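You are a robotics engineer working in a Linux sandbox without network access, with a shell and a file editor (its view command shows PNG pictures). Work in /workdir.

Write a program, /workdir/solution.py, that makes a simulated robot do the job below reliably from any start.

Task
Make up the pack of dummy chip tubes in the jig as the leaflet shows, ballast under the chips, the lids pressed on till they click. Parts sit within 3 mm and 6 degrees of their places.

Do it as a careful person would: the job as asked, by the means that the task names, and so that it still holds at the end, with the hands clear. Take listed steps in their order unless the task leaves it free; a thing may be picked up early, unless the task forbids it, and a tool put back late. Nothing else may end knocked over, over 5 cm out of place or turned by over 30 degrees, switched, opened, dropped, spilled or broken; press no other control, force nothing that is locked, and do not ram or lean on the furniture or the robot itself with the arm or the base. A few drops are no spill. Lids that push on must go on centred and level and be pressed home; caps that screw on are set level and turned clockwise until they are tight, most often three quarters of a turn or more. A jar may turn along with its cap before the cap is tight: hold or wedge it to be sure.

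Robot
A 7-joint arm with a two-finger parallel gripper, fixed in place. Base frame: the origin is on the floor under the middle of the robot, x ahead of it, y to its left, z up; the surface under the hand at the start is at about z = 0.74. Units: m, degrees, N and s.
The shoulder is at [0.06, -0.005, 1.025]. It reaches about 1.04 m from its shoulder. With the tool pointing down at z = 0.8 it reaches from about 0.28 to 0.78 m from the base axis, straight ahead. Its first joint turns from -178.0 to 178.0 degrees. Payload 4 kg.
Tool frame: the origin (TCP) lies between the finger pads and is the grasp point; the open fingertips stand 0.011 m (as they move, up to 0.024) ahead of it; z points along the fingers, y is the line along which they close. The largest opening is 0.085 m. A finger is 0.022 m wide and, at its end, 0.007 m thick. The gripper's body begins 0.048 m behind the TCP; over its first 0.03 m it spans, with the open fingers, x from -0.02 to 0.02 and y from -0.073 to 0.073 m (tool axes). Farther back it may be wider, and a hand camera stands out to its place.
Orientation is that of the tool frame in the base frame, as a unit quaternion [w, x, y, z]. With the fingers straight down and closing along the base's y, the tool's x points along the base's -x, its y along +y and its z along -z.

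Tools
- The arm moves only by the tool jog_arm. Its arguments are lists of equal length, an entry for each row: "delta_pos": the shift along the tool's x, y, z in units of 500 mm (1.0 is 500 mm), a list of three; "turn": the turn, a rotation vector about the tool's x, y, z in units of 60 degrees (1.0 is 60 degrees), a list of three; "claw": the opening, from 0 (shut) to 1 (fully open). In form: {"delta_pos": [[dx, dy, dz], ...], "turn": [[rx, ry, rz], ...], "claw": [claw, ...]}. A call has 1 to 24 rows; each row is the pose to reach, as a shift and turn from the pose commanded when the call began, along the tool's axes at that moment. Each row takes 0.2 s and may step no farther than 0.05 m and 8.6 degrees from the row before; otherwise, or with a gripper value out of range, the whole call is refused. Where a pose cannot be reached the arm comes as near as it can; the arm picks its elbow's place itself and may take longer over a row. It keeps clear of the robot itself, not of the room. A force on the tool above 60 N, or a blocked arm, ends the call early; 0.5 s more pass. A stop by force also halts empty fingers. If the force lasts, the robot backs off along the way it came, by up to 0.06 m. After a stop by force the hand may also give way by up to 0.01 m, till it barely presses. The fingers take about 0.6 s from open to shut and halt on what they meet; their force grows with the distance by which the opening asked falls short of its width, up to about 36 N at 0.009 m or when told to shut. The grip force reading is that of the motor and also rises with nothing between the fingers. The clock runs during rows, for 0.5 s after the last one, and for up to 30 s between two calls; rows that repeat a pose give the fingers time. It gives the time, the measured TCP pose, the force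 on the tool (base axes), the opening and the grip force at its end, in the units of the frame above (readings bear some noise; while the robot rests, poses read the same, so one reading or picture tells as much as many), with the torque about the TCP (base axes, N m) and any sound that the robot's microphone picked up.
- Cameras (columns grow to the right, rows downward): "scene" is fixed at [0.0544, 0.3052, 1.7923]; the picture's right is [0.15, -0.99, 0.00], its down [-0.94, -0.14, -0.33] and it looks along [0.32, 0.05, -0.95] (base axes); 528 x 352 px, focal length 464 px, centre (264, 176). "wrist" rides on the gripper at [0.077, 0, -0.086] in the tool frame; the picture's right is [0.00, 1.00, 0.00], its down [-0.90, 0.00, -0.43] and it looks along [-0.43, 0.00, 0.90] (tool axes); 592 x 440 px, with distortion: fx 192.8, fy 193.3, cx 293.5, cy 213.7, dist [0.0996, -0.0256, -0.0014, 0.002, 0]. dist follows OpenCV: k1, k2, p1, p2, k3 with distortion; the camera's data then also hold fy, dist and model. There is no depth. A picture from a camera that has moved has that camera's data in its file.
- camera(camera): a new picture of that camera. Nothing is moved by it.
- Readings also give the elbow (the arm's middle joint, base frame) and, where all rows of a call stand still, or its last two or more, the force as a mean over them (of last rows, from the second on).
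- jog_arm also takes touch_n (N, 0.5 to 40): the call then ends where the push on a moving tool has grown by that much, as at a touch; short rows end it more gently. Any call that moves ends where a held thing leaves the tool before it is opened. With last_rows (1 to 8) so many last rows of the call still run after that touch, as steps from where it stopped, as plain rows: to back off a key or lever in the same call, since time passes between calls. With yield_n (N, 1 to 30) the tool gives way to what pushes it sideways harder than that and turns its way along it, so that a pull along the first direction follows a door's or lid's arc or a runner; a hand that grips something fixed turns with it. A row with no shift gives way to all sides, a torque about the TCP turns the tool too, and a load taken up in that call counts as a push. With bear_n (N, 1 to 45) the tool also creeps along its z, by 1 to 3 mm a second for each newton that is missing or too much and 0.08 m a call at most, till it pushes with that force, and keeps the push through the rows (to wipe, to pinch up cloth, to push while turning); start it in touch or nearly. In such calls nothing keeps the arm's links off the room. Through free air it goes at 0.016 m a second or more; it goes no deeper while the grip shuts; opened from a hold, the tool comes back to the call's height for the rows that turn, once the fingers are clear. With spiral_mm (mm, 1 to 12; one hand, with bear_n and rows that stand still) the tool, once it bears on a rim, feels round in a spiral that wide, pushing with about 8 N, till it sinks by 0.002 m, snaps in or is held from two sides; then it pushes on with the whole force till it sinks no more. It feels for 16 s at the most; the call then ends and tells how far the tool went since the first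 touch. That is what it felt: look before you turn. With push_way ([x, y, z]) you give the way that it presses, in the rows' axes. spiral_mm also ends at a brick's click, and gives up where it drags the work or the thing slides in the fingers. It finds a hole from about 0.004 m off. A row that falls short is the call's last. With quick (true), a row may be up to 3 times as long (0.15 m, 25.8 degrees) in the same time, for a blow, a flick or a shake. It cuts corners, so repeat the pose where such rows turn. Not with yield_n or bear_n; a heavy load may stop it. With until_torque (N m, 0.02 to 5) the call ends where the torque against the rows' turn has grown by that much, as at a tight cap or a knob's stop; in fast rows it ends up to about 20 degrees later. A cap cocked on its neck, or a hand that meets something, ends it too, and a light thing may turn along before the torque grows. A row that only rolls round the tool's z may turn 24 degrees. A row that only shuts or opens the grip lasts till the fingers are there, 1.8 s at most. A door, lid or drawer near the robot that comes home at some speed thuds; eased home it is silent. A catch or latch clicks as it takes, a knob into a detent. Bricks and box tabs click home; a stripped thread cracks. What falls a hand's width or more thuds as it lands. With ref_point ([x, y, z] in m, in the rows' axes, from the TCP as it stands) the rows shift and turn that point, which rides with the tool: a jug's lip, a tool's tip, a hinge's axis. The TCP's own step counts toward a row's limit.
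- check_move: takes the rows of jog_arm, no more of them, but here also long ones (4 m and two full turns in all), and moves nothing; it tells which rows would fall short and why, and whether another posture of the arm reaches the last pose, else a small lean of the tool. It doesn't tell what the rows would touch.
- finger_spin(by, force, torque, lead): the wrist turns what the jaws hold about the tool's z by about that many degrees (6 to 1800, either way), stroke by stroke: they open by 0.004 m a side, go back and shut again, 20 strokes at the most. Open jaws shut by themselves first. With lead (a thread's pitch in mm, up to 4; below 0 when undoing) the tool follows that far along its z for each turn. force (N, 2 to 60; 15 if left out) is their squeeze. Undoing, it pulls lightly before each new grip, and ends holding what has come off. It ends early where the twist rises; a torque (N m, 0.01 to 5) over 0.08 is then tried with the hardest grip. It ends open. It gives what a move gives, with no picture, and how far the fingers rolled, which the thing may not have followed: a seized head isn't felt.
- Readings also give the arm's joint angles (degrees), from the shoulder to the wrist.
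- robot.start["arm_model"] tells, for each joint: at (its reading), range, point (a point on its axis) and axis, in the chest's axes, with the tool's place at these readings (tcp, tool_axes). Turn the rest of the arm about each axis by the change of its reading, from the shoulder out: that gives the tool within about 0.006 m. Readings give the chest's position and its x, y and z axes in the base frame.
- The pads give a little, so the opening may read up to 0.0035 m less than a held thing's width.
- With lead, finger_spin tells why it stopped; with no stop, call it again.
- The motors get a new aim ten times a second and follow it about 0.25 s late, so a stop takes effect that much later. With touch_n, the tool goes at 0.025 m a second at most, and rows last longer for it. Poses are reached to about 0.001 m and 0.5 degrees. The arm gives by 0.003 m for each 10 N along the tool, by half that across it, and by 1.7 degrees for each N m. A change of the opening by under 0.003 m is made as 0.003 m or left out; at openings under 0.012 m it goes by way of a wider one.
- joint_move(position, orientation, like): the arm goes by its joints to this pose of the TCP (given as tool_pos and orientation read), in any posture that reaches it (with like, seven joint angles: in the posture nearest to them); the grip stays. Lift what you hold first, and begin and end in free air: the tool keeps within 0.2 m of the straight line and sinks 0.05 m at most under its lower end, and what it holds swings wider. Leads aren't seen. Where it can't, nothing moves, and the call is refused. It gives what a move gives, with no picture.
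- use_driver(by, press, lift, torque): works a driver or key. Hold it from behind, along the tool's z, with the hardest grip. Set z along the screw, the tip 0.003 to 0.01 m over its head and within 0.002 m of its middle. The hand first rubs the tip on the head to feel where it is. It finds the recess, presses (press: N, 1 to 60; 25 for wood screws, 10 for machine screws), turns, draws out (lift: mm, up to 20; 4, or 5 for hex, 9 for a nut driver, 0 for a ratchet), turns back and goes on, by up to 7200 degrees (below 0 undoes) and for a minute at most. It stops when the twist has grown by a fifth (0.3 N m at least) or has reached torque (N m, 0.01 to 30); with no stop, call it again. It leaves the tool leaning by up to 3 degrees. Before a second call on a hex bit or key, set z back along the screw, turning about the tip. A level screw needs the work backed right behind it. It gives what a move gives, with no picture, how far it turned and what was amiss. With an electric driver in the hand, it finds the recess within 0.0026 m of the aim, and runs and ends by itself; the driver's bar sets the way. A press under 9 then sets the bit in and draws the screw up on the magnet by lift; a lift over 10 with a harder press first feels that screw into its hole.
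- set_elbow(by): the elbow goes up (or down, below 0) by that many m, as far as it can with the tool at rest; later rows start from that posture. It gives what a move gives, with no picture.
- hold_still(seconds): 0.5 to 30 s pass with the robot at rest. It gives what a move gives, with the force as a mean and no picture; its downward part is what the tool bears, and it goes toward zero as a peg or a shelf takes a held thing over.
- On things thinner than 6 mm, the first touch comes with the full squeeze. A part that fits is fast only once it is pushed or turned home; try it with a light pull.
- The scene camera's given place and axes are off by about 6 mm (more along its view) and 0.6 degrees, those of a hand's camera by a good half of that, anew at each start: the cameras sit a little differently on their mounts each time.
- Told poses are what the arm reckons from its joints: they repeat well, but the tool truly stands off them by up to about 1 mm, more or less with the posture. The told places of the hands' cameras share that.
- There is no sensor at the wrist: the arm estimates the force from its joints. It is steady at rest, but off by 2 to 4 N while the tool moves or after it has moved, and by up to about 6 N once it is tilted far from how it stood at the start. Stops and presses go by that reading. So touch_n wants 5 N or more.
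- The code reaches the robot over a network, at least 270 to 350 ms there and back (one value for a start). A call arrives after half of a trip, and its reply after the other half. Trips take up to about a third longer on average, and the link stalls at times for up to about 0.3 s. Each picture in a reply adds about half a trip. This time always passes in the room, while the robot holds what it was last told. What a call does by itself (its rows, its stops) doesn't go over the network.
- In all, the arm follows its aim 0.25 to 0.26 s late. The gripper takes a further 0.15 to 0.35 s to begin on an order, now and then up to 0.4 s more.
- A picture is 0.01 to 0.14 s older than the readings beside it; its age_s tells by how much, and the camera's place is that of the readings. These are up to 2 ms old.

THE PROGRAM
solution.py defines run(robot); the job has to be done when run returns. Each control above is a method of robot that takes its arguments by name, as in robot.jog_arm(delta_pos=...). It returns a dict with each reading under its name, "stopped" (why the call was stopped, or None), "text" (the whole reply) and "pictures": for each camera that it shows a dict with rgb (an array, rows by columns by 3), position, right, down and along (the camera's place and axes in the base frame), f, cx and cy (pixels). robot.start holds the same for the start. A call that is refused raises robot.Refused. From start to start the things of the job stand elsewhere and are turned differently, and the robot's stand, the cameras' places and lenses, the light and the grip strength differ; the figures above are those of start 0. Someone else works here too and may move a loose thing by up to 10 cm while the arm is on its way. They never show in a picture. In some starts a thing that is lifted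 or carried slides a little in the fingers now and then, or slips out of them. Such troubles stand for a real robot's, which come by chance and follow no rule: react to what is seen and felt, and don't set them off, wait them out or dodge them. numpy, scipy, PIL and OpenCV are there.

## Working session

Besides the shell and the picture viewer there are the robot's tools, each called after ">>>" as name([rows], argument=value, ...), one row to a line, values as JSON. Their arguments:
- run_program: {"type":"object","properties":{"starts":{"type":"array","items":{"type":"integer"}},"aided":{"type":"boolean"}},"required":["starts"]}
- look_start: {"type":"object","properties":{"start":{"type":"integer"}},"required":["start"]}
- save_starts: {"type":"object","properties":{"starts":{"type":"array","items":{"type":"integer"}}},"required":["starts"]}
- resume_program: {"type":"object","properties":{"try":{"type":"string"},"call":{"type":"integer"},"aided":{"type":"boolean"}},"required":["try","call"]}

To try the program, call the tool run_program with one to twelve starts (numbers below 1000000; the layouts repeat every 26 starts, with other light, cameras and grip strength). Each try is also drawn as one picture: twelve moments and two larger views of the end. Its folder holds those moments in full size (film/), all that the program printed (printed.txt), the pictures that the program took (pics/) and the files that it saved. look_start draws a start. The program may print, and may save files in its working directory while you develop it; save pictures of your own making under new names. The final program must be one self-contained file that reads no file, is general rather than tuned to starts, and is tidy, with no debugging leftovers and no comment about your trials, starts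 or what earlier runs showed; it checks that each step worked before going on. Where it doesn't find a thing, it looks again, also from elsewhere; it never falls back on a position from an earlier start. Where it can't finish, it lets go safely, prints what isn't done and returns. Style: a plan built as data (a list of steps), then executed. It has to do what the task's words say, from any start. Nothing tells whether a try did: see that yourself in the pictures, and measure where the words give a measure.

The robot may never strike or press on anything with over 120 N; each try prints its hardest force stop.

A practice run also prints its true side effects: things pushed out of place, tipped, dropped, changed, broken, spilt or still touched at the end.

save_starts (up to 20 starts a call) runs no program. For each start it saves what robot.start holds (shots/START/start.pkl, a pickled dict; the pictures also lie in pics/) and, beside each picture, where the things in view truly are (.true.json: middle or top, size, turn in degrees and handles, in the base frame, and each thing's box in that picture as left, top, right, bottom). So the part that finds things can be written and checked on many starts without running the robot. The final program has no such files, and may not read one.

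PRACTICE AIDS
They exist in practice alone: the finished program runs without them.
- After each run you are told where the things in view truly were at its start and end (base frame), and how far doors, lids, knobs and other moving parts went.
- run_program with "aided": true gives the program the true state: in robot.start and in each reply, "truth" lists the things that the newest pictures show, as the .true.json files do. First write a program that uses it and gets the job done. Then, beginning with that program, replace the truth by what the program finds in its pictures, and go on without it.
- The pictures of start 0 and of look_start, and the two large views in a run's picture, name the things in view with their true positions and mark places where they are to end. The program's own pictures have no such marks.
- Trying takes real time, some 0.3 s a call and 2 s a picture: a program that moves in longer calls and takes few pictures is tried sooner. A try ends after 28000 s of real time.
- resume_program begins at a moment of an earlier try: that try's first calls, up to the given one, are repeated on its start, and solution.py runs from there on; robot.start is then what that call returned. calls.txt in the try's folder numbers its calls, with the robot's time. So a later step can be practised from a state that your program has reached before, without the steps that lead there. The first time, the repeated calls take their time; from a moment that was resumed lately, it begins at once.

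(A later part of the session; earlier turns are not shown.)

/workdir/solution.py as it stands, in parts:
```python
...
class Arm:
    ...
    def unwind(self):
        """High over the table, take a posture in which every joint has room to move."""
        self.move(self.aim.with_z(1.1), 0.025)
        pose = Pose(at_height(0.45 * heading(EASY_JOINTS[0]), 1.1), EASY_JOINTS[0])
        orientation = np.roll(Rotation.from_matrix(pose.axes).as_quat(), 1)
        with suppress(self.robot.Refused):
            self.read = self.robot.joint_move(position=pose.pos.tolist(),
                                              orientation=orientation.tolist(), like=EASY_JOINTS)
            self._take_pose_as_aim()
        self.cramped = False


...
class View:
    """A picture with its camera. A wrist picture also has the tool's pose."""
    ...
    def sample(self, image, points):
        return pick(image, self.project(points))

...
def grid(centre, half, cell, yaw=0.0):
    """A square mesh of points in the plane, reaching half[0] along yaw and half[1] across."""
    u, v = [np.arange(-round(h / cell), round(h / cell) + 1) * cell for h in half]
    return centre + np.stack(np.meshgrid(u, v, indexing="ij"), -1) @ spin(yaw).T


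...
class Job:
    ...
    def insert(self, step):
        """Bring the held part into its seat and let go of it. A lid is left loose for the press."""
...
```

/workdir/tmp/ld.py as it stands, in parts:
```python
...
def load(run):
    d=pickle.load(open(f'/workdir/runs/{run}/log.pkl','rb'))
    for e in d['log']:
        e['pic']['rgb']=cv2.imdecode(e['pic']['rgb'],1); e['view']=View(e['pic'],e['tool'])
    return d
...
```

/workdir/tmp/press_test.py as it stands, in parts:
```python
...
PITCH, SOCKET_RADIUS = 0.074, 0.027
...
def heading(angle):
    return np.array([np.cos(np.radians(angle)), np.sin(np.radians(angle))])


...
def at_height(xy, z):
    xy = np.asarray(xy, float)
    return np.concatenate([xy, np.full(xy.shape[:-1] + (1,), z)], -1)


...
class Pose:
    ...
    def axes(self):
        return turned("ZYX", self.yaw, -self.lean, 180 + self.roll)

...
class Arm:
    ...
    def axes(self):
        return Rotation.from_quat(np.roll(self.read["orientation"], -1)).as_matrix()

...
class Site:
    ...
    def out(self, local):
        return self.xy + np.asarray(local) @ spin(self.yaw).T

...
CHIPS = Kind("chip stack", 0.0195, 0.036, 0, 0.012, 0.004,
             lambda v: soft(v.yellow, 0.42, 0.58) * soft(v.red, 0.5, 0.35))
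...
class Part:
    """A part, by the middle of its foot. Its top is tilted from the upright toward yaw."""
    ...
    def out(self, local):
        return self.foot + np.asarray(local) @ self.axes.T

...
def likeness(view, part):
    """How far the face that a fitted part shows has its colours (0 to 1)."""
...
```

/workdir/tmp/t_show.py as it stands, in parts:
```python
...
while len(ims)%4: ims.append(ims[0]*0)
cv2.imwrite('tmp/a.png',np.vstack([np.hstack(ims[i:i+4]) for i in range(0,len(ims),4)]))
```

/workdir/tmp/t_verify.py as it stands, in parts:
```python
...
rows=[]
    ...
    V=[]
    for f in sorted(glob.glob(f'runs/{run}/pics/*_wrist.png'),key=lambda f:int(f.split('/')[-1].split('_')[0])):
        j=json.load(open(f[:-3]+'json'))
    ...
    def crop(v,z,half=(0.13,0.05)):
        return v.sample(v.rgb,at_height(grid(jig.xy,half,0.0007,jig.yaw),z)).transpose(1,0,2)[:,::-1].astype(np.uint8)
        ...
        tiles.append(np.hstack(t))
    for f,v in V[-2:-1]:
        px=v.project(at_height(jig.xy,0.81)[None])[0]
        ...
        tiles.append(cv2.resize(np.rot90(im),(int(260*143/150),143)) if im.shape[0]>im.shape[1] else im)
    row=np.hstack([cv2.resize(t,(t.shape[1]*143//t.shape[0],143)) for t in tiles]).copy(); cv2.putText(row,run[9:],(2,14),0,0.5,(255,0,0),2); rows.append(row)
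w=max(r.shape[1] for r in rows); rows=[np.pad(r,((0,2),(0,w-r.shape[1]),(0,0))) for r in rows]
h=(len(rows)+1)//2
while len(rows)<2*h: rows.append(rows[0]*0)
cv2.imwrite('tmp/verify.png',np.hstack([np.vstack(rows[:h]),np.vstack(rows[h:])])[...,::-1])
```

>>> run_program(starts=[7805,7809,7811,7815,39020,39021,39022,39023,520024,520025])

```text
start 7805: the program ran to its end; ended at 773 s after 395 calls; force stops 0; side effects: none; picture: runs/040_start7805/film.png
truly, at the start (base frame, m): plain tube middle [0.392, 0.34, 0.787], turned -118.0 degrees; pink sleeve middle [0.643, 0.243, 0.774], turned 137.0 degrees; ballast weight middle [0.377, 0.155, 0.765], turned -49.0 degrees; fake chip stack middle [0.58, -0.036, 0.758], turned 73.0 degrees; plain tube middle [0.657, 0.552, 0.787], turned -142.0 degrees; green sleeve middle [0.422, 0.449, 0.774], turned 148.0 degrees; ballast weight middle [0.742, -0.084, 0.765], turned -78.0 degrees; fake chip stack middle [0.646, 0.043, 0.758], turned -7.0 degrees; plain tube middle [0.572, 0.407, 0.787], turned -118.0 degrees; blue sleeve middle [0.566, 0.522, 0.774], turned -176.0 degrees; ballast weight middle [0.553, 0.071, 0.765], turned -77.0 degrees; fake chip stack middle [0.397, 0.088, 0.758], turned 171.0 degrees; tube carrier middle [0.491, 0.237, 0.754], turned -90.0 degrees; tube lid middle [0.424, -0.142, 0.748], turned -87.0 degrees; tube lid middle [0.654, 0.153, 0.748], turned -129.0 degrees; tube lid middle [0.619, -0.141, 0.748], turned 3.0 degrees
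truly, at the end (base frame, m): pink sleeve middle [0.567, 0.305, 0.791], turned -145.0 degrees; green sleeve middle [0.568, 0.231, 0.791], turned 162.0 degrees; blue sleeve middle [0.567, 0.157, 0.791], turned -158.0 degrees; tube carrier middle [0.568, 0.23, 0.839], turned -90.0 degrees; tube lid middle [0.567, 0.304, 0.839], turned -11.0 degrees; tube lid middle [0.568, 0.156, 0.839], turned -33.0 degrees; tube lid middle [0.567, 0.23, 0.839], turned 78.0 degrees; tube pack leaflet middle [0.818, 0.241, 0.873], turned -89.0 degrees
The pack is made up.

start 7809: the program ran to its end; ended at 975 s after 495 calls; force stops 0; side effects: none; picture: runs/040_start7809/film.png
truly, at the start (base frame, m): plain tube middle [0.742, 0.433, 0.787], turned 170.0 degrees; pink sleeve middle [0.635, 0.161, 0.774], turned -137.0 degrees; ballast weight middle [0.378, 0.054, 0.765], turned 52.0 degrees; fake chip stack middle [0.534, -0.041, 0.758], turned -114.0 degrees; plain tube middle [0.633, 0.465, 0.787], turned 171.0 degrees; green sleeve middle [0.536, 0.285, 0.774], turned 78.0 degrees; ballast weight middle [0.484, -0.113, 0.765], turned 136.0 degrees; fake chip stack middle [0.398, -0.026, 0.758], turned 164.0 degrees; plain tube middle [0.651, 0.073, 0.787], turned 102.0 degrees; blue sleeve middle [0.422, 0.39, 0.774], turned -35.0 degrees; ballast weight middle [0.607, -0.016, 0.765], turned -58.0 degrees; fake chip stack middle [0.465, -0.234, 0.758], turned -57.0 degrees; tube carrier middle [0.456, 0.171, 0.754], turned 92.0 degrees; tube lid middle [0.363, -0.206, 0.748], turned 123.0 degrees; tube lid middle [0.655, -0.129, 0.748], turned 156.0 degrees; tube lid middle [0.806, -0.187, 0.748], turned 93.0 degrees
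truly, at the end (base frame, m): pink sleeve middle [0.567, 0.205, 0.791], turned -51.0 degrees; green sleeve middle [0.568, 0.131, 0.791], turned 101.0 degrees; blue sleeve middle [0.567, 0.056, 0.791], turned -17.0 degrees; tube carrier middle [0.567, 0.13, 0.839], turned 90.0 degrees; tube lid middle [0.568, 0.13, 0.839], turned -148.0 degrees; tube lid middle [0.567, 0.204, 0.839], turned -123.0 degrees; tube lid middle [0.567, 0.056, 0.839], turned 169.0 degrees; tube pack leaflet middle [0.827, 0.144, 0.873], turned -99.0 degrees
tube (middle): the tube is not where it was
tube (right): the tube has moved in the fingers
The pack is made up.

start 7811: the program ran to its end; ended at 1405 s after 688 calls; force stops 0; side effects: none; picture: runs/040_start7811/film.png
truly, at the start (base frame, m): plain tube middle [0.386, 0.286, 0.787], turned 12.0 degrees; pink sleeve middle [0.407, 0.384, 0.774], turned -155.0 degrees; ballast weight middle [0.534, -0.142, 0.765], turned -164.0 degrees; fake chip stack middle [0.409, 0.071, 0.758], turned 122.0 degrees; plain tube middle [0.581, 0.398, 0.787], turned -76.0 degrees; green sleeve middle [0.493, 0.543, 0.774], turned 125.0 degrees; ballast weight middle [0.635, 0.176, 0.765], turned -94.0 degrees; fake chip stack middle [0.365, 0.208, 0.758], turned 27.0 degrees; plain tube middle [0.65, 0.481, 0.787], turned -64.0 degrees; blue sleeve middle [0.571, 0.605, 0.774], turned 92.0 degrees; ballast weight middle [0.666, 0.265, 0.765], turned 105.0 degrees; fake chip stack middle [0.58, -0.052, 0.758], turned -177.0 degrees; tube carrier middle [0.485, 0.2, 0.754], turned -89.0 degrees; tube lid middle [0.438, -0.152, 0.748], turned 175.0 degrees; tube lid middle [0.695, -0.038, 0.748], turned 39.0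 degrees; tube lid middle [0.594, 0.057, 0.748], turned 151.0 degrees
truly, at the end (base frame, m): pink sleeve middle [0.567, 0.305, 0.791], turned -137.0 degrees; green sleeve middle [0.567, 0.231, 0.791], turned 137.0 degrees; blue sleeve middle [0.567, 0.157, 0.791], turned 105.0 degrees; tube carrier middle [0.567, 0.231, 0.839], turned -90.0 degrees; tube lid middle [0.568, 0.231, 0.839], turned -106.0 degrees; tube lid middle [0.567, 0.305, 0.839], turned 103.0 degrees; tube lid middle [0.567, 0.156, 0.839], turned -46.0 degrees; tube pack leaflet middle [0.831, 0.325, 0.873], turned -98.0 degrees
tube (middle): the tube slipped out of the fingers
pink sleeve (left): the hand met something on its way to the pink sleeve
ballast (left): the ballast slipped out of the fingers
ballast (right): the ballast slipped out of the fingers
The pack is made up.

start 7815: the program ran to its end; ended at 1006 s after 509 calls; force stops 0; side effects: none; picture: runs/040_start7815/film.png
truly, at the start (base frame, m): plain tube middle [0.264, 0.753, 0.787], turned -30.0 degrees; pink sleeve middle [0.052, 0.742, 0.774], turned 60.0 degrees; ballast weight middle [0.425, 0.404, 0.765], turned -124.0 degrees; fake chip stack middle [0.438, 0.502, 0.758], turned 58.0 degrees; plain tube middle [0.145, 0.559, 0.787], turned 8.0 degrees; green sleeve middle [0.04, 0.52, 0.774], turned -132.0 degrees; ballast weight middle [0.574, 0.276, 0.765], turned -17.0 degrees; fake chip stack middle [0.351, 0.225, 0.758], turned 134.0 degrees; plain tube middle [0.305, 0.645, 0.787], turned 17.0 degrees; blue sleeve middle [0.001, 0.618, 0.774], turned 54.0 degrees; ballast weight middle [0.44, 0.164, 0.765], turned -164.0 degrees; fake chip stack middle [0.589, 0.188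, 0.758], turned -103.0 degrees; tube carrier middle [0.26, 0.426, 0.754], turned -38.0 degrees; tube lid middle [0.562, 0.376, 0.748], turned -136.0 degrees; tube lid middle [0.497, 0.209, 0.748], turned -50.0 degrees; tube lid middle [0.452, 0.275, 0.748], turned -108.0 degrees
truly, at the end (base frame, m): pink sleeve middle [0.257, 0.546, 0.791], turned 101.0 degrees; green sleeve middle [0.31, 0.494, 0.791], turned -112.0 degrees; tube carrier middle [0.308, 0.493, 0.839], turned -45.0 degrees; tube lid middle [0.256, 0.546, 0.839], turned -65.0 degrees; tube lid middle [0.361, 0.441, 0.839], turned 32.0 degrees; tube lid middle [0.309, 0.493, 0.839], turned -55.0 degrees; tube pack leaflet middle [0.559, 0.634, 0.873], turned -39.0 degrees
tube (middle): the tube is not where it was
tube (middle): the tube slipped out of the fingers
tube (middle): the tube has moved in the fingers
The pack is made up.

start 39020: the program ran to its end; ended at 827 s after 417 calls; force stops 0; side effects: none; picture: runs/040_start39020/film.png
truly, at the start (base frame, m): plain tube middle [0.71, 0.236, 0.787], turned 73.0 degrees; pink sleeve middle [0.526, 0.436, 0.774], turned 151.0 degrees; ballast weight middle [0.455, 0.061, 0.765], turned -58.0 degrees; fake chip stack middle [0.478, -0.235, 0.758], turned -96.0 degrees; plain tube middle [0.555, 0.562, 0.787], turned -104.0 degrees; green sleeve middle [0.774, 0.495, 0.774], turned 131.0 degrees; ballast weight middle [0.705, 0.151, 0.765], turned 51.0 degrees; fake chip stack middle [0.53, 0.055, 0.758], turned -121.0 degrees; blue sleeve middle [0.465, 0.546, 0.774], turned 26.0 degrees; ballast weight middle [0.618, -0.061, 0.765], turned 120.0 degrees; fake chip stack middle [0.611, 0.009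, 0.758], turned -119.0 degrees; tube carrier middle [0.506, 0.218, 0.754], turned -79.0 degrees; tube lid middle [0.505, -0.058, 0.748], turned -23.0 degrees; tube lid middle [0.726, 0.057, 0.748], turned 173.0 degrees; tube lid middle [0.641, -0.187, 0.748], turned 91.0 degrees; tube pack leaflet middle [0.888, 0.176, 0.873], turned -87.0 degrees
truly, at the end (base frame, m): green sleeve middle [0.617, 0.231, 0.791], turned 128.0 degrees; blue sleeve middle [0.617, 0.156, 0.791], turned 36.0 degrees; tube carrier middle [0.618, 0.23, 0.839], turned -90.0 degrees; tube lid middle [0.617, 0.304, 0.839], turned 44.0 degrees; tube lid middle [0.618, 0.23, 0.839], turned -131.0 degrees; tube lid middle [0.618, 0.156, 0.839], turned 168.0 degrees; tube pack leaflet middle [0.888, 0.176, 0.873], turned -87.0 degrees
The pack is made up.

start 39021: the program ran to its end; ended at 948 s after 454 calls; force stops 0; side effects: none; picture: runs/040_start39021/film.png
truly, at the start (base frame, m): plain tube middle [0.139, 0.69, 0.787], turned 81.0 degrees; pink sleeve middle [0.165, 0.534, 0.774], turned 121.0 degrees; ballast weight middle [0.384, 0.233, 0.765], turned 97.0 degrees; fake chip stack middle [0.433, 0.185, 0.758], turned -54.0 degrees; plain tube middle [0.355, 0.615, 0.787], turned 142.0 degrees; green sleeve middle [0.054, 0.586, 0.774], turned -126.0 degrees; ballast weight middle [0.637, 0.266, 0.765], turned -174.0 degrees; fake chip stack middle [0.634, 0.156, 0.758], turned -167.0 degrees; plain tube middle [0.289, 0.657, 0.787], turned 150.0 degrees; blue sleeve middle [0.189, 0.763, 0.774], turned -78.0 degrees; ballast weight middle [0.502, 0.512, 0.765], turned -121.0 degrees; fake chip stack middle [0.522, 0.379, 0.758], turned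 -52.0 degrees; tube carrier middle [0.277, 0.424, 0.754], turned -26.0 degrees; tube lid middle [0.508, 0.214, 0.748], turned -41.0 degrees; tube lid middle [0.596, 0.075, 0.748], turned 82.0 degrees; tube lid middle [0.689, 0.41, 0.748], turned 107.0 degrees
truly, at the end (base frame, m): pink sleeve middle [0.327, 0.547, 0.791], turned 153.0 degrees; green sleeve middle [0.38, 0.493, 0.791], turned -101.0 degrees; blue sleeve middle [0.432, 0.442, 0.791], turned -52.0 degrees; tube carrier middle [0.381, 0.493, 0.839], turned -45.0 degrees; tube lid middle [0.327, 0.546, 0.839], turned 40.0 degrees; tube lid middle [0.38, 0.494, 0.839], turned 180.0 degrees; tube lid middle [0.432, 0.441, 0.839], turned -178.0 degrees; tube pack leaflet middle [0.522, 0.707, 0.873], turned -43.0 degrees
green sleeve (middle): the green sleeve has moved in the fingers
green sleeve (middle): the green sleeve has moved in the fingers
The pack is made up.

start 39022: the program ran to its end; ended at 860 s after 450 calls; force stops 0; side effects: none; picture: runs/040_start39022/film.png
truly, at the start (base frame, m): plain tube middle [0.644, 0.448, 0.787], turned 113.0 degrees; pink sleeve middle [0.65, 0.294, 0.774], turned 173.0 degrees; ballast weight middle [0.573, -0.016, 0.765], turned -6.0 degrees; fake chip stack middle [0.418, 0.056, 0.758], turned -22.0 degrees; plain tube middle [0.652, 0.185, 0.787], turned 70.0 degrees; green sleeve middle [0.455, 0.422, 0.774], turned -17.0 degrees; ballast weight middle [0.538, 0.065, 0.765], turned -180.0 degrees; fake chip stack middle [0.507, -0.085, 0.758], turned -29.0 degrees; plain tube middle [0.542, 0.396, 0.787], turned -141.0 degrees; blue sleeve middle [0.468, 0.611, 0.774], turned -38.0 degrees; ballast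 weight middle [0.652, 0.086, 0.765], turned -153.0 degrees; fake chip stack middle [0.487, -0.019, 0.758], turned -169.0 degrees; tube carrier middle [0.429, 0.206, 0.754], turned -104.0 degrees; tube lid middle [0.394, -0.036, 0.748], turned -114.0 degrees; tube lid middle [0.582, -0.089, 0.748], turned -164.0 degrees; tube lid middle [0.672, -0.077, 0.748], turned -75.0 degrees
truly, at the end (base frame, m): pink sleeve middle [0.567, 0.304, 0.791], turned -131.0 degrees; tube carrier middle [0.567, 0.23, 0.839], turned -90.0 degrees; tube lid middle [0.568, 0.23, 0.839], turned -49.0 degrees; tube lid middle [0.568, 0.156, 0.839], turned -98.0 degrees; tube lid middle [0.568, 0.304, 0.839], turned -10.0 degrees; tube pack leaflet middle [0.84, 0.252, 0.873], turned -100.0 degrees
The pack is made up.

start 39023: the program ran to its end; ended at 1159 s after 566 calls; force stops 0; side effects: none; picture: runs/040_start39023/film.png
truly, at the start (base frame, m): plain tube middle [0.656, 0.179, 0.787], turned -103.0 degrees; pink sleeve middle [0.478, 0.481, 0.774], turned 95.0 degrees; ballast weight middle [0.469, -0.03, 0.765], turned 152.0 degrees; fake chip stack middle [0.423, 0.072, 0.758], turned -111.0 degrees; plain tube middle [0.64, 0.308, 0.787], turned 8.0 degrees; green sleeve middle [0.65, 0.558, 0.774], turned -38.0 degrees; ballast weight middle [0.724, 0.004, 0.765], turned 81.0 degrees; fake chip stack middle [0.613, -0.023, 0.758], turned -122.0 degrees; plain tube middle [0.598, 0.417, 0.787], turned -94.0 degrees; blue sleeve middle [0.425, 0.593, 0.774], turned -138.0 degrees; ballast weight middle [0.626, 0.08, 0.765], turned -71.0 degrees; fake chip stack middle [0.505, 0.068, 0.758], turned -166.0 degrees; tube carrier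 middle [0.489, 0.32, 0.754], turned -92.0 degrees; tube lid middle [0.374, -0.052, 0.748], turned -125.0 degrees; tube lid middle [0.46, -0.099, 0.748], turned -90.0 degrees; tube lid middle [0.733, -0.152, 0.748], turned 109.0 degrees
truly, at the end (base frame, m): pink sleeve middle [0.567, 0.304, 0.791], turned 110.0 degrees; green sleeve middle [0.567, 0.23, 0.791], turned -15.0 degrees; blue sleeve middle [0.568, 0.156, 0.791], turned -131.0 degrees; tube carrier middle [0.568, 0.23, 0.839], turned -90.0 degrees; tube lid middle [0.567, 0.156, 0.839], turned -34.0 degrees; tube lid middle [0.567, 0.304, 0.839], turned -18.0 degrees; tube lid middle [0.568, 0.231, 0.839], turned -179.0 degrees; tube pack leaflet middle [0.804, 0.279, 0.873], turned -89.0 degrees
tube (middle): the tube has moved in the fingers
tube (middle): the fingers missed the tube
ballast (left): the ballast has moved in the fingers
ballast (middle): the ballast has moved in the fingers
ballast (middle): the ballast slipped out of the fingers
carrier (middle): the carrier has moved in the fingers
The pack is made up.

start 520024: the program ran to its end; ended at 950 s after 467 calls; force stops 0; side effects: none; picture: runs/040_start520024/film.png
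truly, at the start (base frame, m): plain tube middle [0.453, 0.385, 0.787], turned -12.0 degrees; pink sleeve middle [0.635, 0.373, 0.774], turned -111.0 degrees; ballast weight middle [0.575, -0.042, 0.765], turned 18.0 degrees; fake chip stack middle [0.716, 0.068, 0.758], turned 3.0 degrees; plain tube middle [0.482, 0.495, 0.787], turned -21.0 degrees; green sleeve middle [0.539, 0.396, 0.774], turned 47.0 degrees; ballast weight middle [0.638, -0.117, 0.765], turned -38.0 degrees; fake chip stack middle [0.688, 0.258, 0.758], turned 130.0 degrees; plain tube middle [0.742, 0.527, 0.787], turned -154.0 degrees; blue sleeve middle [0.621, 0.541, 0.774], turned -10.0 degrees; ballast weight middle [0.506, -0.229, 0.765], turned -88.0 degrees; fake chip stack middle [0.832, -0.1, 0.758], turned 80.0 degrees; tube carrier middle [0.484, 0.203, 0.754], turned -56.0 degrees; tube lid middle [0.502, 0.053, 0.748], turned -88.0 degrees; tube lid middle [0.493, -0.112, 0.748], turned -88.0 degrees; tube lid middle [0.714, -0.044, 0.748], turned 90.0 degrees
truly, at the end (base frame, m): pink sleeve middle [0.617, 0.255, 0.791], turned -80.0 degrees; green sleeve middle [0.618, 0.18, 0.791], turned 72.0 degrees; blue sleeve middle [0.617, 0.107, 0.791], turned 10.0 degrees; tube carrier middle [0.617, 0.18, 0.839], turned -90.0 degrees; tube lid middle [0.617, 0.106, 0.839], turned -62.0 degrees; tube lid middle [0.617, 0.255, 0.839], turned -16.0 degrees; tube lid middle [0.618, 0.18, 0.839], turned 154.0 degrees; tube pack leaflet middle [0.898, 0.188, 0.873], turned -96.0 degrees
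ballast (left): the fingers missed the ballast
The pack is made up.

start 520025: the program ran to its end; ended at 871 s after 429 calls; force stops 0; side effects: none; picture: runs/040_start520025/film.png
truly, at the start (base frame, m): plain tube middle [0.649, 0.527, 0.787], turned -128.0 degrees; pink sleeve middle [0.487, 0.42, 0.774], turned 172.0 degrees; ballast weight middle [0.547, 0.12, 0.765], turned 91.0 degrees; fake chip stack middle [0.788, -0.174, 0.758], turned -76.0 degrees; plain tube middle [0.725, 0.384, 0.787], turned 172.0 degrees; green sleeve middle [0.697, 0.181, 0.774], turned -117.0 degrees; ballast weight middle [0.62, -0.213, 0.765], turned 57.0 degrees; fake chip stack middle [0.522, -0.013, 0.758], turned -145.0 degrees; plain tube middle [0.695, 0.263, 0.787], turned -15.0 degrees; blue sleeve middle [0.53, 0.504, 0.774], turned -30.0 degrees; ballast weight middle [0.615, 0.029, 0.765], turned 35.0 degrees; fake chip stack middle [0.496, -0.212, 0.758], turned -58.0 degrees; tube carrier middle [0.466, 0.202, 0.754], turned 82.0 degrees; tube lid middle [0.675, -0.078, 0.748], turned 6.0 degrees; tube lid middle [0.512, -0.119, 0.748], turned 57.0 degrees; tube lid middle [0.709, 0.072, 0.748], turned 66.0 degrees
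truly, at the end (base frame, m): pink sleeve middle [0.618, 0.254, 0.791], turned -168.0 degrees; blue sleeve middle [0.617, 0.106, 0.791], turned -12.0 degrees; tube carrier middle [0.617, 0.18, 0.839], turned 90.0 degrees; tube lid middle [0.618, 0.18, 0.839], turned 72.0 degrees; tube lid middle [0.618, 0.254, 0.839], turned 130.0 degrees; tube lid middle [0.618, 0.106, 0.839], turned 180.0 degrees; tube pack leaflet middle [0.862, 0.105, 0.873], turned -89.0 degrees
The pack is made up.
```

```bash
cd /workdir && python3 - <<'EOF'
s=open('tmp/t_verify.py').read()
i=s.index('    for f,v in V[-2:-1]:'); j=s.index('    row=np.hstack')
s=s[:i]+'''    def sc(v): return min(likeness(v,Part(CHIPS,at_height(jig.out([k*PITCH,0]),0.802))) for k in (1,-1))
    ok=[v for f,v in V if np.linalg.norm(v.origin[:2]-jig.xy)<0.02 and abs(v.axes[0,:2]@heading(jig.yaw))>0.9]
    tiles.append(crop(max(ok,key=sc),0.81,(0.15,0.05)))
    f=sorted(glob.glob(f'runs/{run}/film/*.png'))[-2]; 
'''+s[j:]
s=s.replace("h=(len(rows)+1)//2","h=(len(rows)+1)//2").replace("cv2.imwrite('tmp/verify.png',np.hstack([np.vstack(rows[:h]),np.vstack(rows[h:])])[...,::-1])","cv2.imwrite('tmp/verify.png',cv2.resize(np.vstack(rows),None,fx=0.85,fy=0.85,interpolation=cv2.INTER_AREA)[...,::-1])")
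open('tmp/t_verify2.py','w').write(s)
EOF
python3 tmp/t_verify2.py "{'040_start7805':(0.567,0.23,90),'040_start7809':(0.567,0.13,90),'040_start7811':(0.567,0.23,90),'040_start7815':(0.309,0.4935,135),'040_start39020':(0.617,0.23,90),'040_start39021':(0.38,0.4935,135),'040_start39022':(0.567,0.23,90),'040_start39023':(0.567,0.23,90),'040_start520024':(0.617,0.18,90),'040_start520025':(0.617,0.18,90)}"
```

```text
(no output)
```

View /workdir/tmp/verify.png

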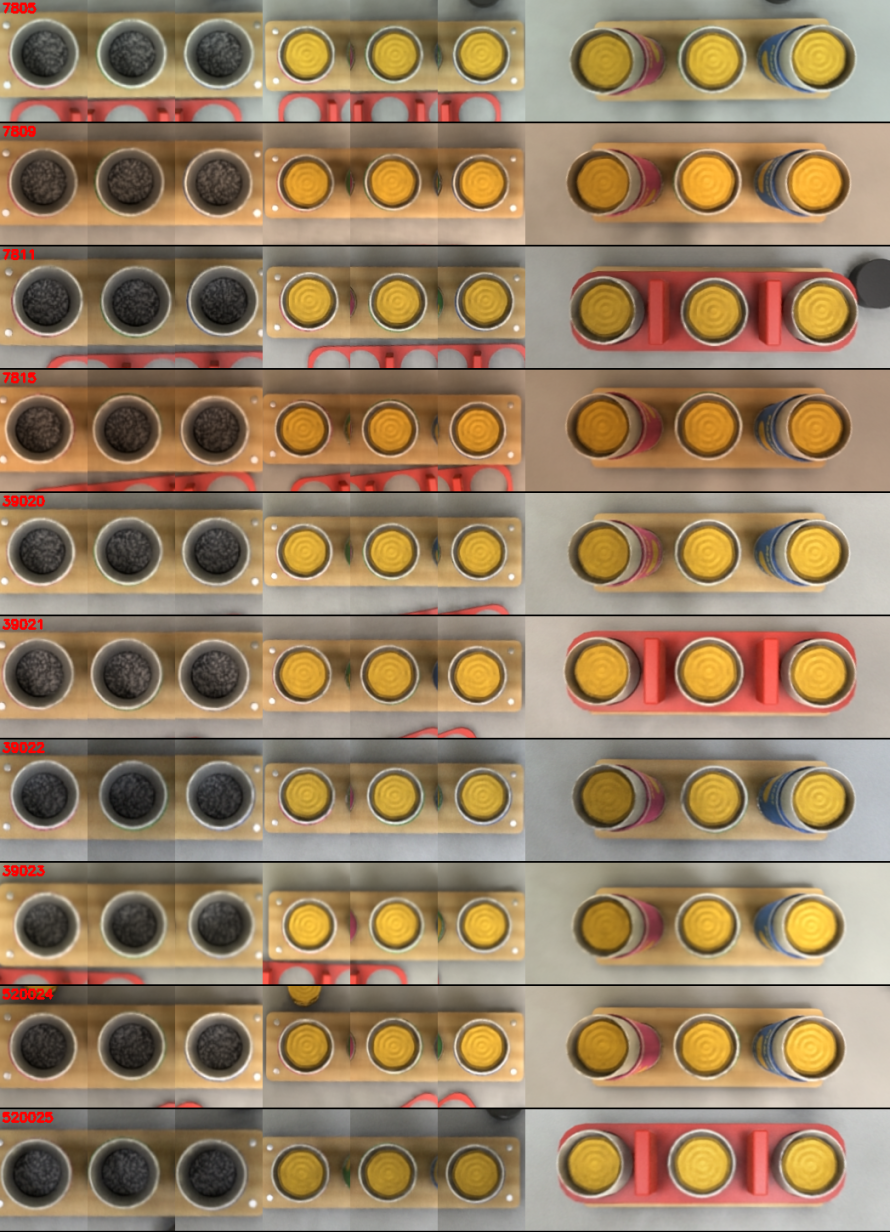

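View /workdir/runs/040_start7811/film.png

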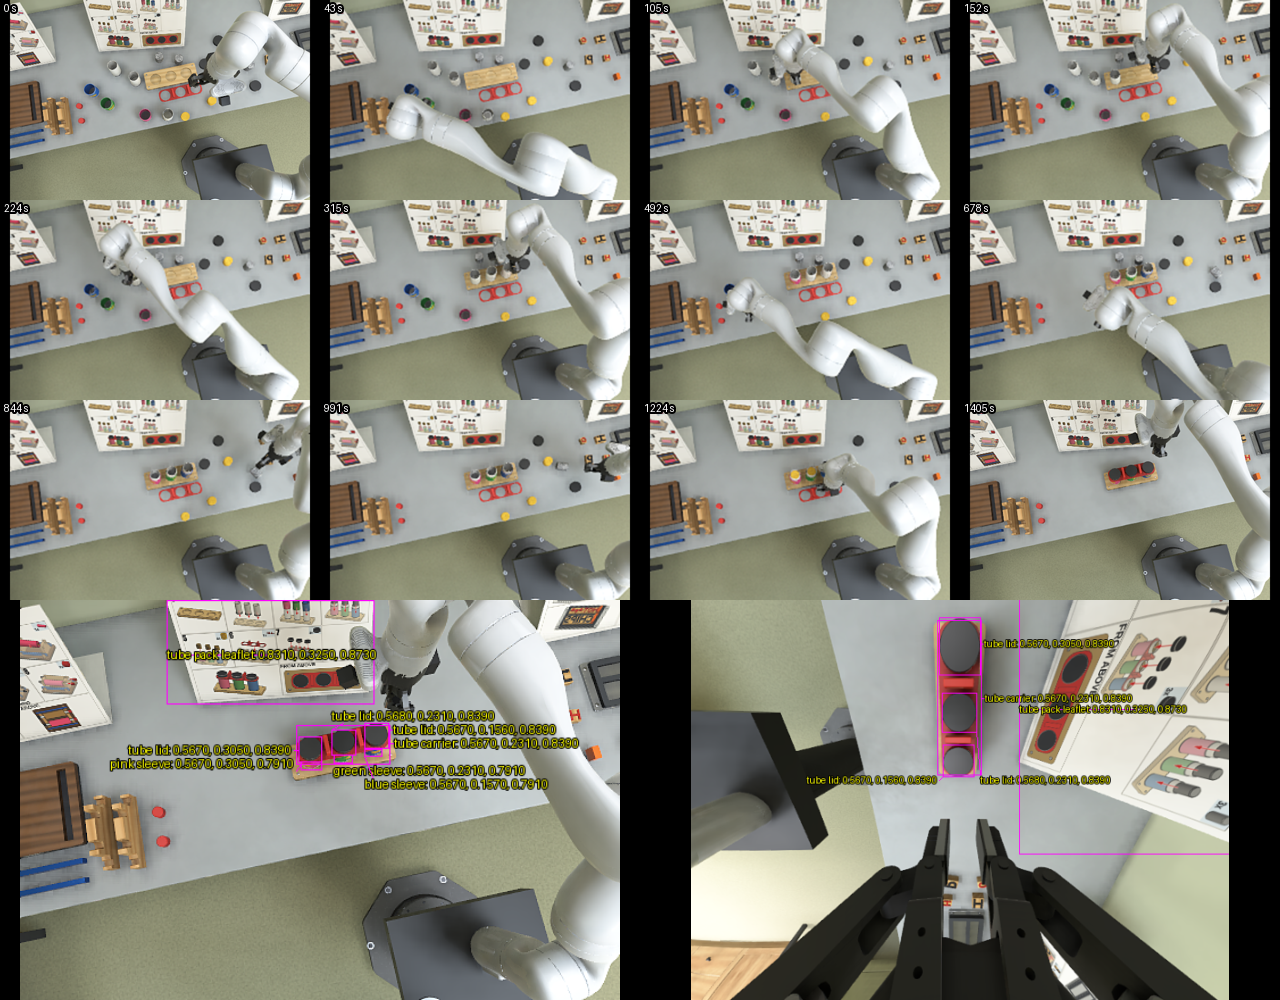

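```bash
cd /workdir && python3 - <<'EOF'
import sys,json,glob,numpy as np,cv2
sys.path.insert(0,'/workdir')
from solution import *
run='runs/040_start7811'; xy=np.array([0.407,0.384]); ims=[]
for f in sorted(glob.glob(f'{run}/pics/*_wrist.png'),key=lambda f:int(f.split('/')[-1].split('_')[0])):
    n=int(f.split('/')[-1].split('_')[0]); j=json.load(open(f[:-3]+'json'))
    if not 130<n<290 or np.linalg.norm(np.array(j['position'][:2])-xy)>0.17: continue
    j['rgb']=cv2.imread(f); v=View(j)
    im=v.sample(v.rgb,at_height(grid(xy,(0.1,0.1),0.001),0.808))[::-1,::-1].astype(np.uint8).copy()
    cv2.circle(im,(100,100),25,(0,255,255),1); cv2.putText(im,str(n),(3,15),0,0.5,(255,255,0),1); ims.append(im)
ims=ims[:12]
while len(ims)%6: ims.append(ims[0]*0)
cv2.imwrite('tmp/a.png',np.vstack([np.hstack(ims[i:i+6]) for i in range(0,len(ims),6)]))
EOF
cmp solution.py tmp/final_v2.py && cmp solution.py runs/040_start520025/solution.py && echo same; cat runs/040_*/printed.txt | sed 's/.*: //' | sed -E 's/the (tube|ballast|carrier|[a-z]+ sleeve|chip stack)/X/' | sort | uniq -c; grep -l slipped runs/040_*/printed.txt | wc -l
```

```text
same
     10 The pack is made up.
      8 X has moved in the fingers
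      2 X is not where it was
      5 X slipped out of the fingers
      2 the fingers missed X
      1 the hand met something on its way to X
3
```

View /workdir/tmp/a.png

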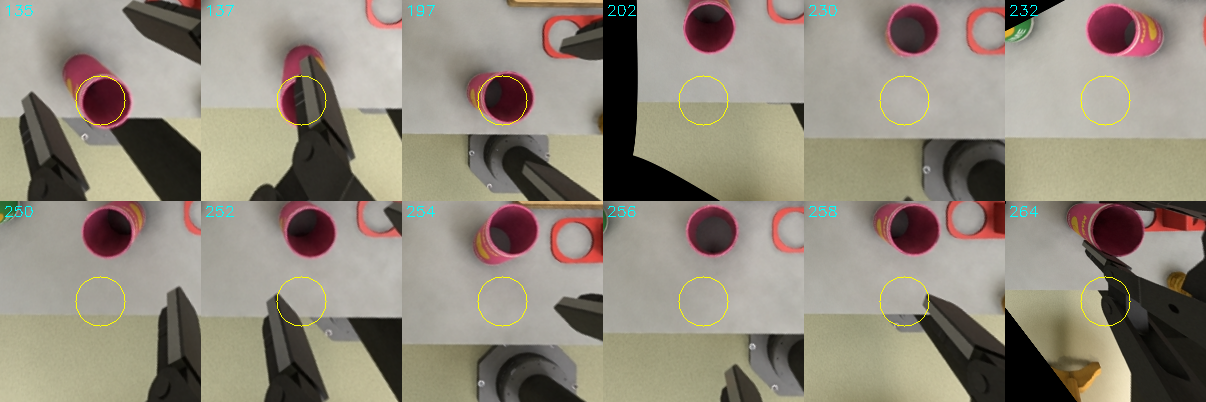

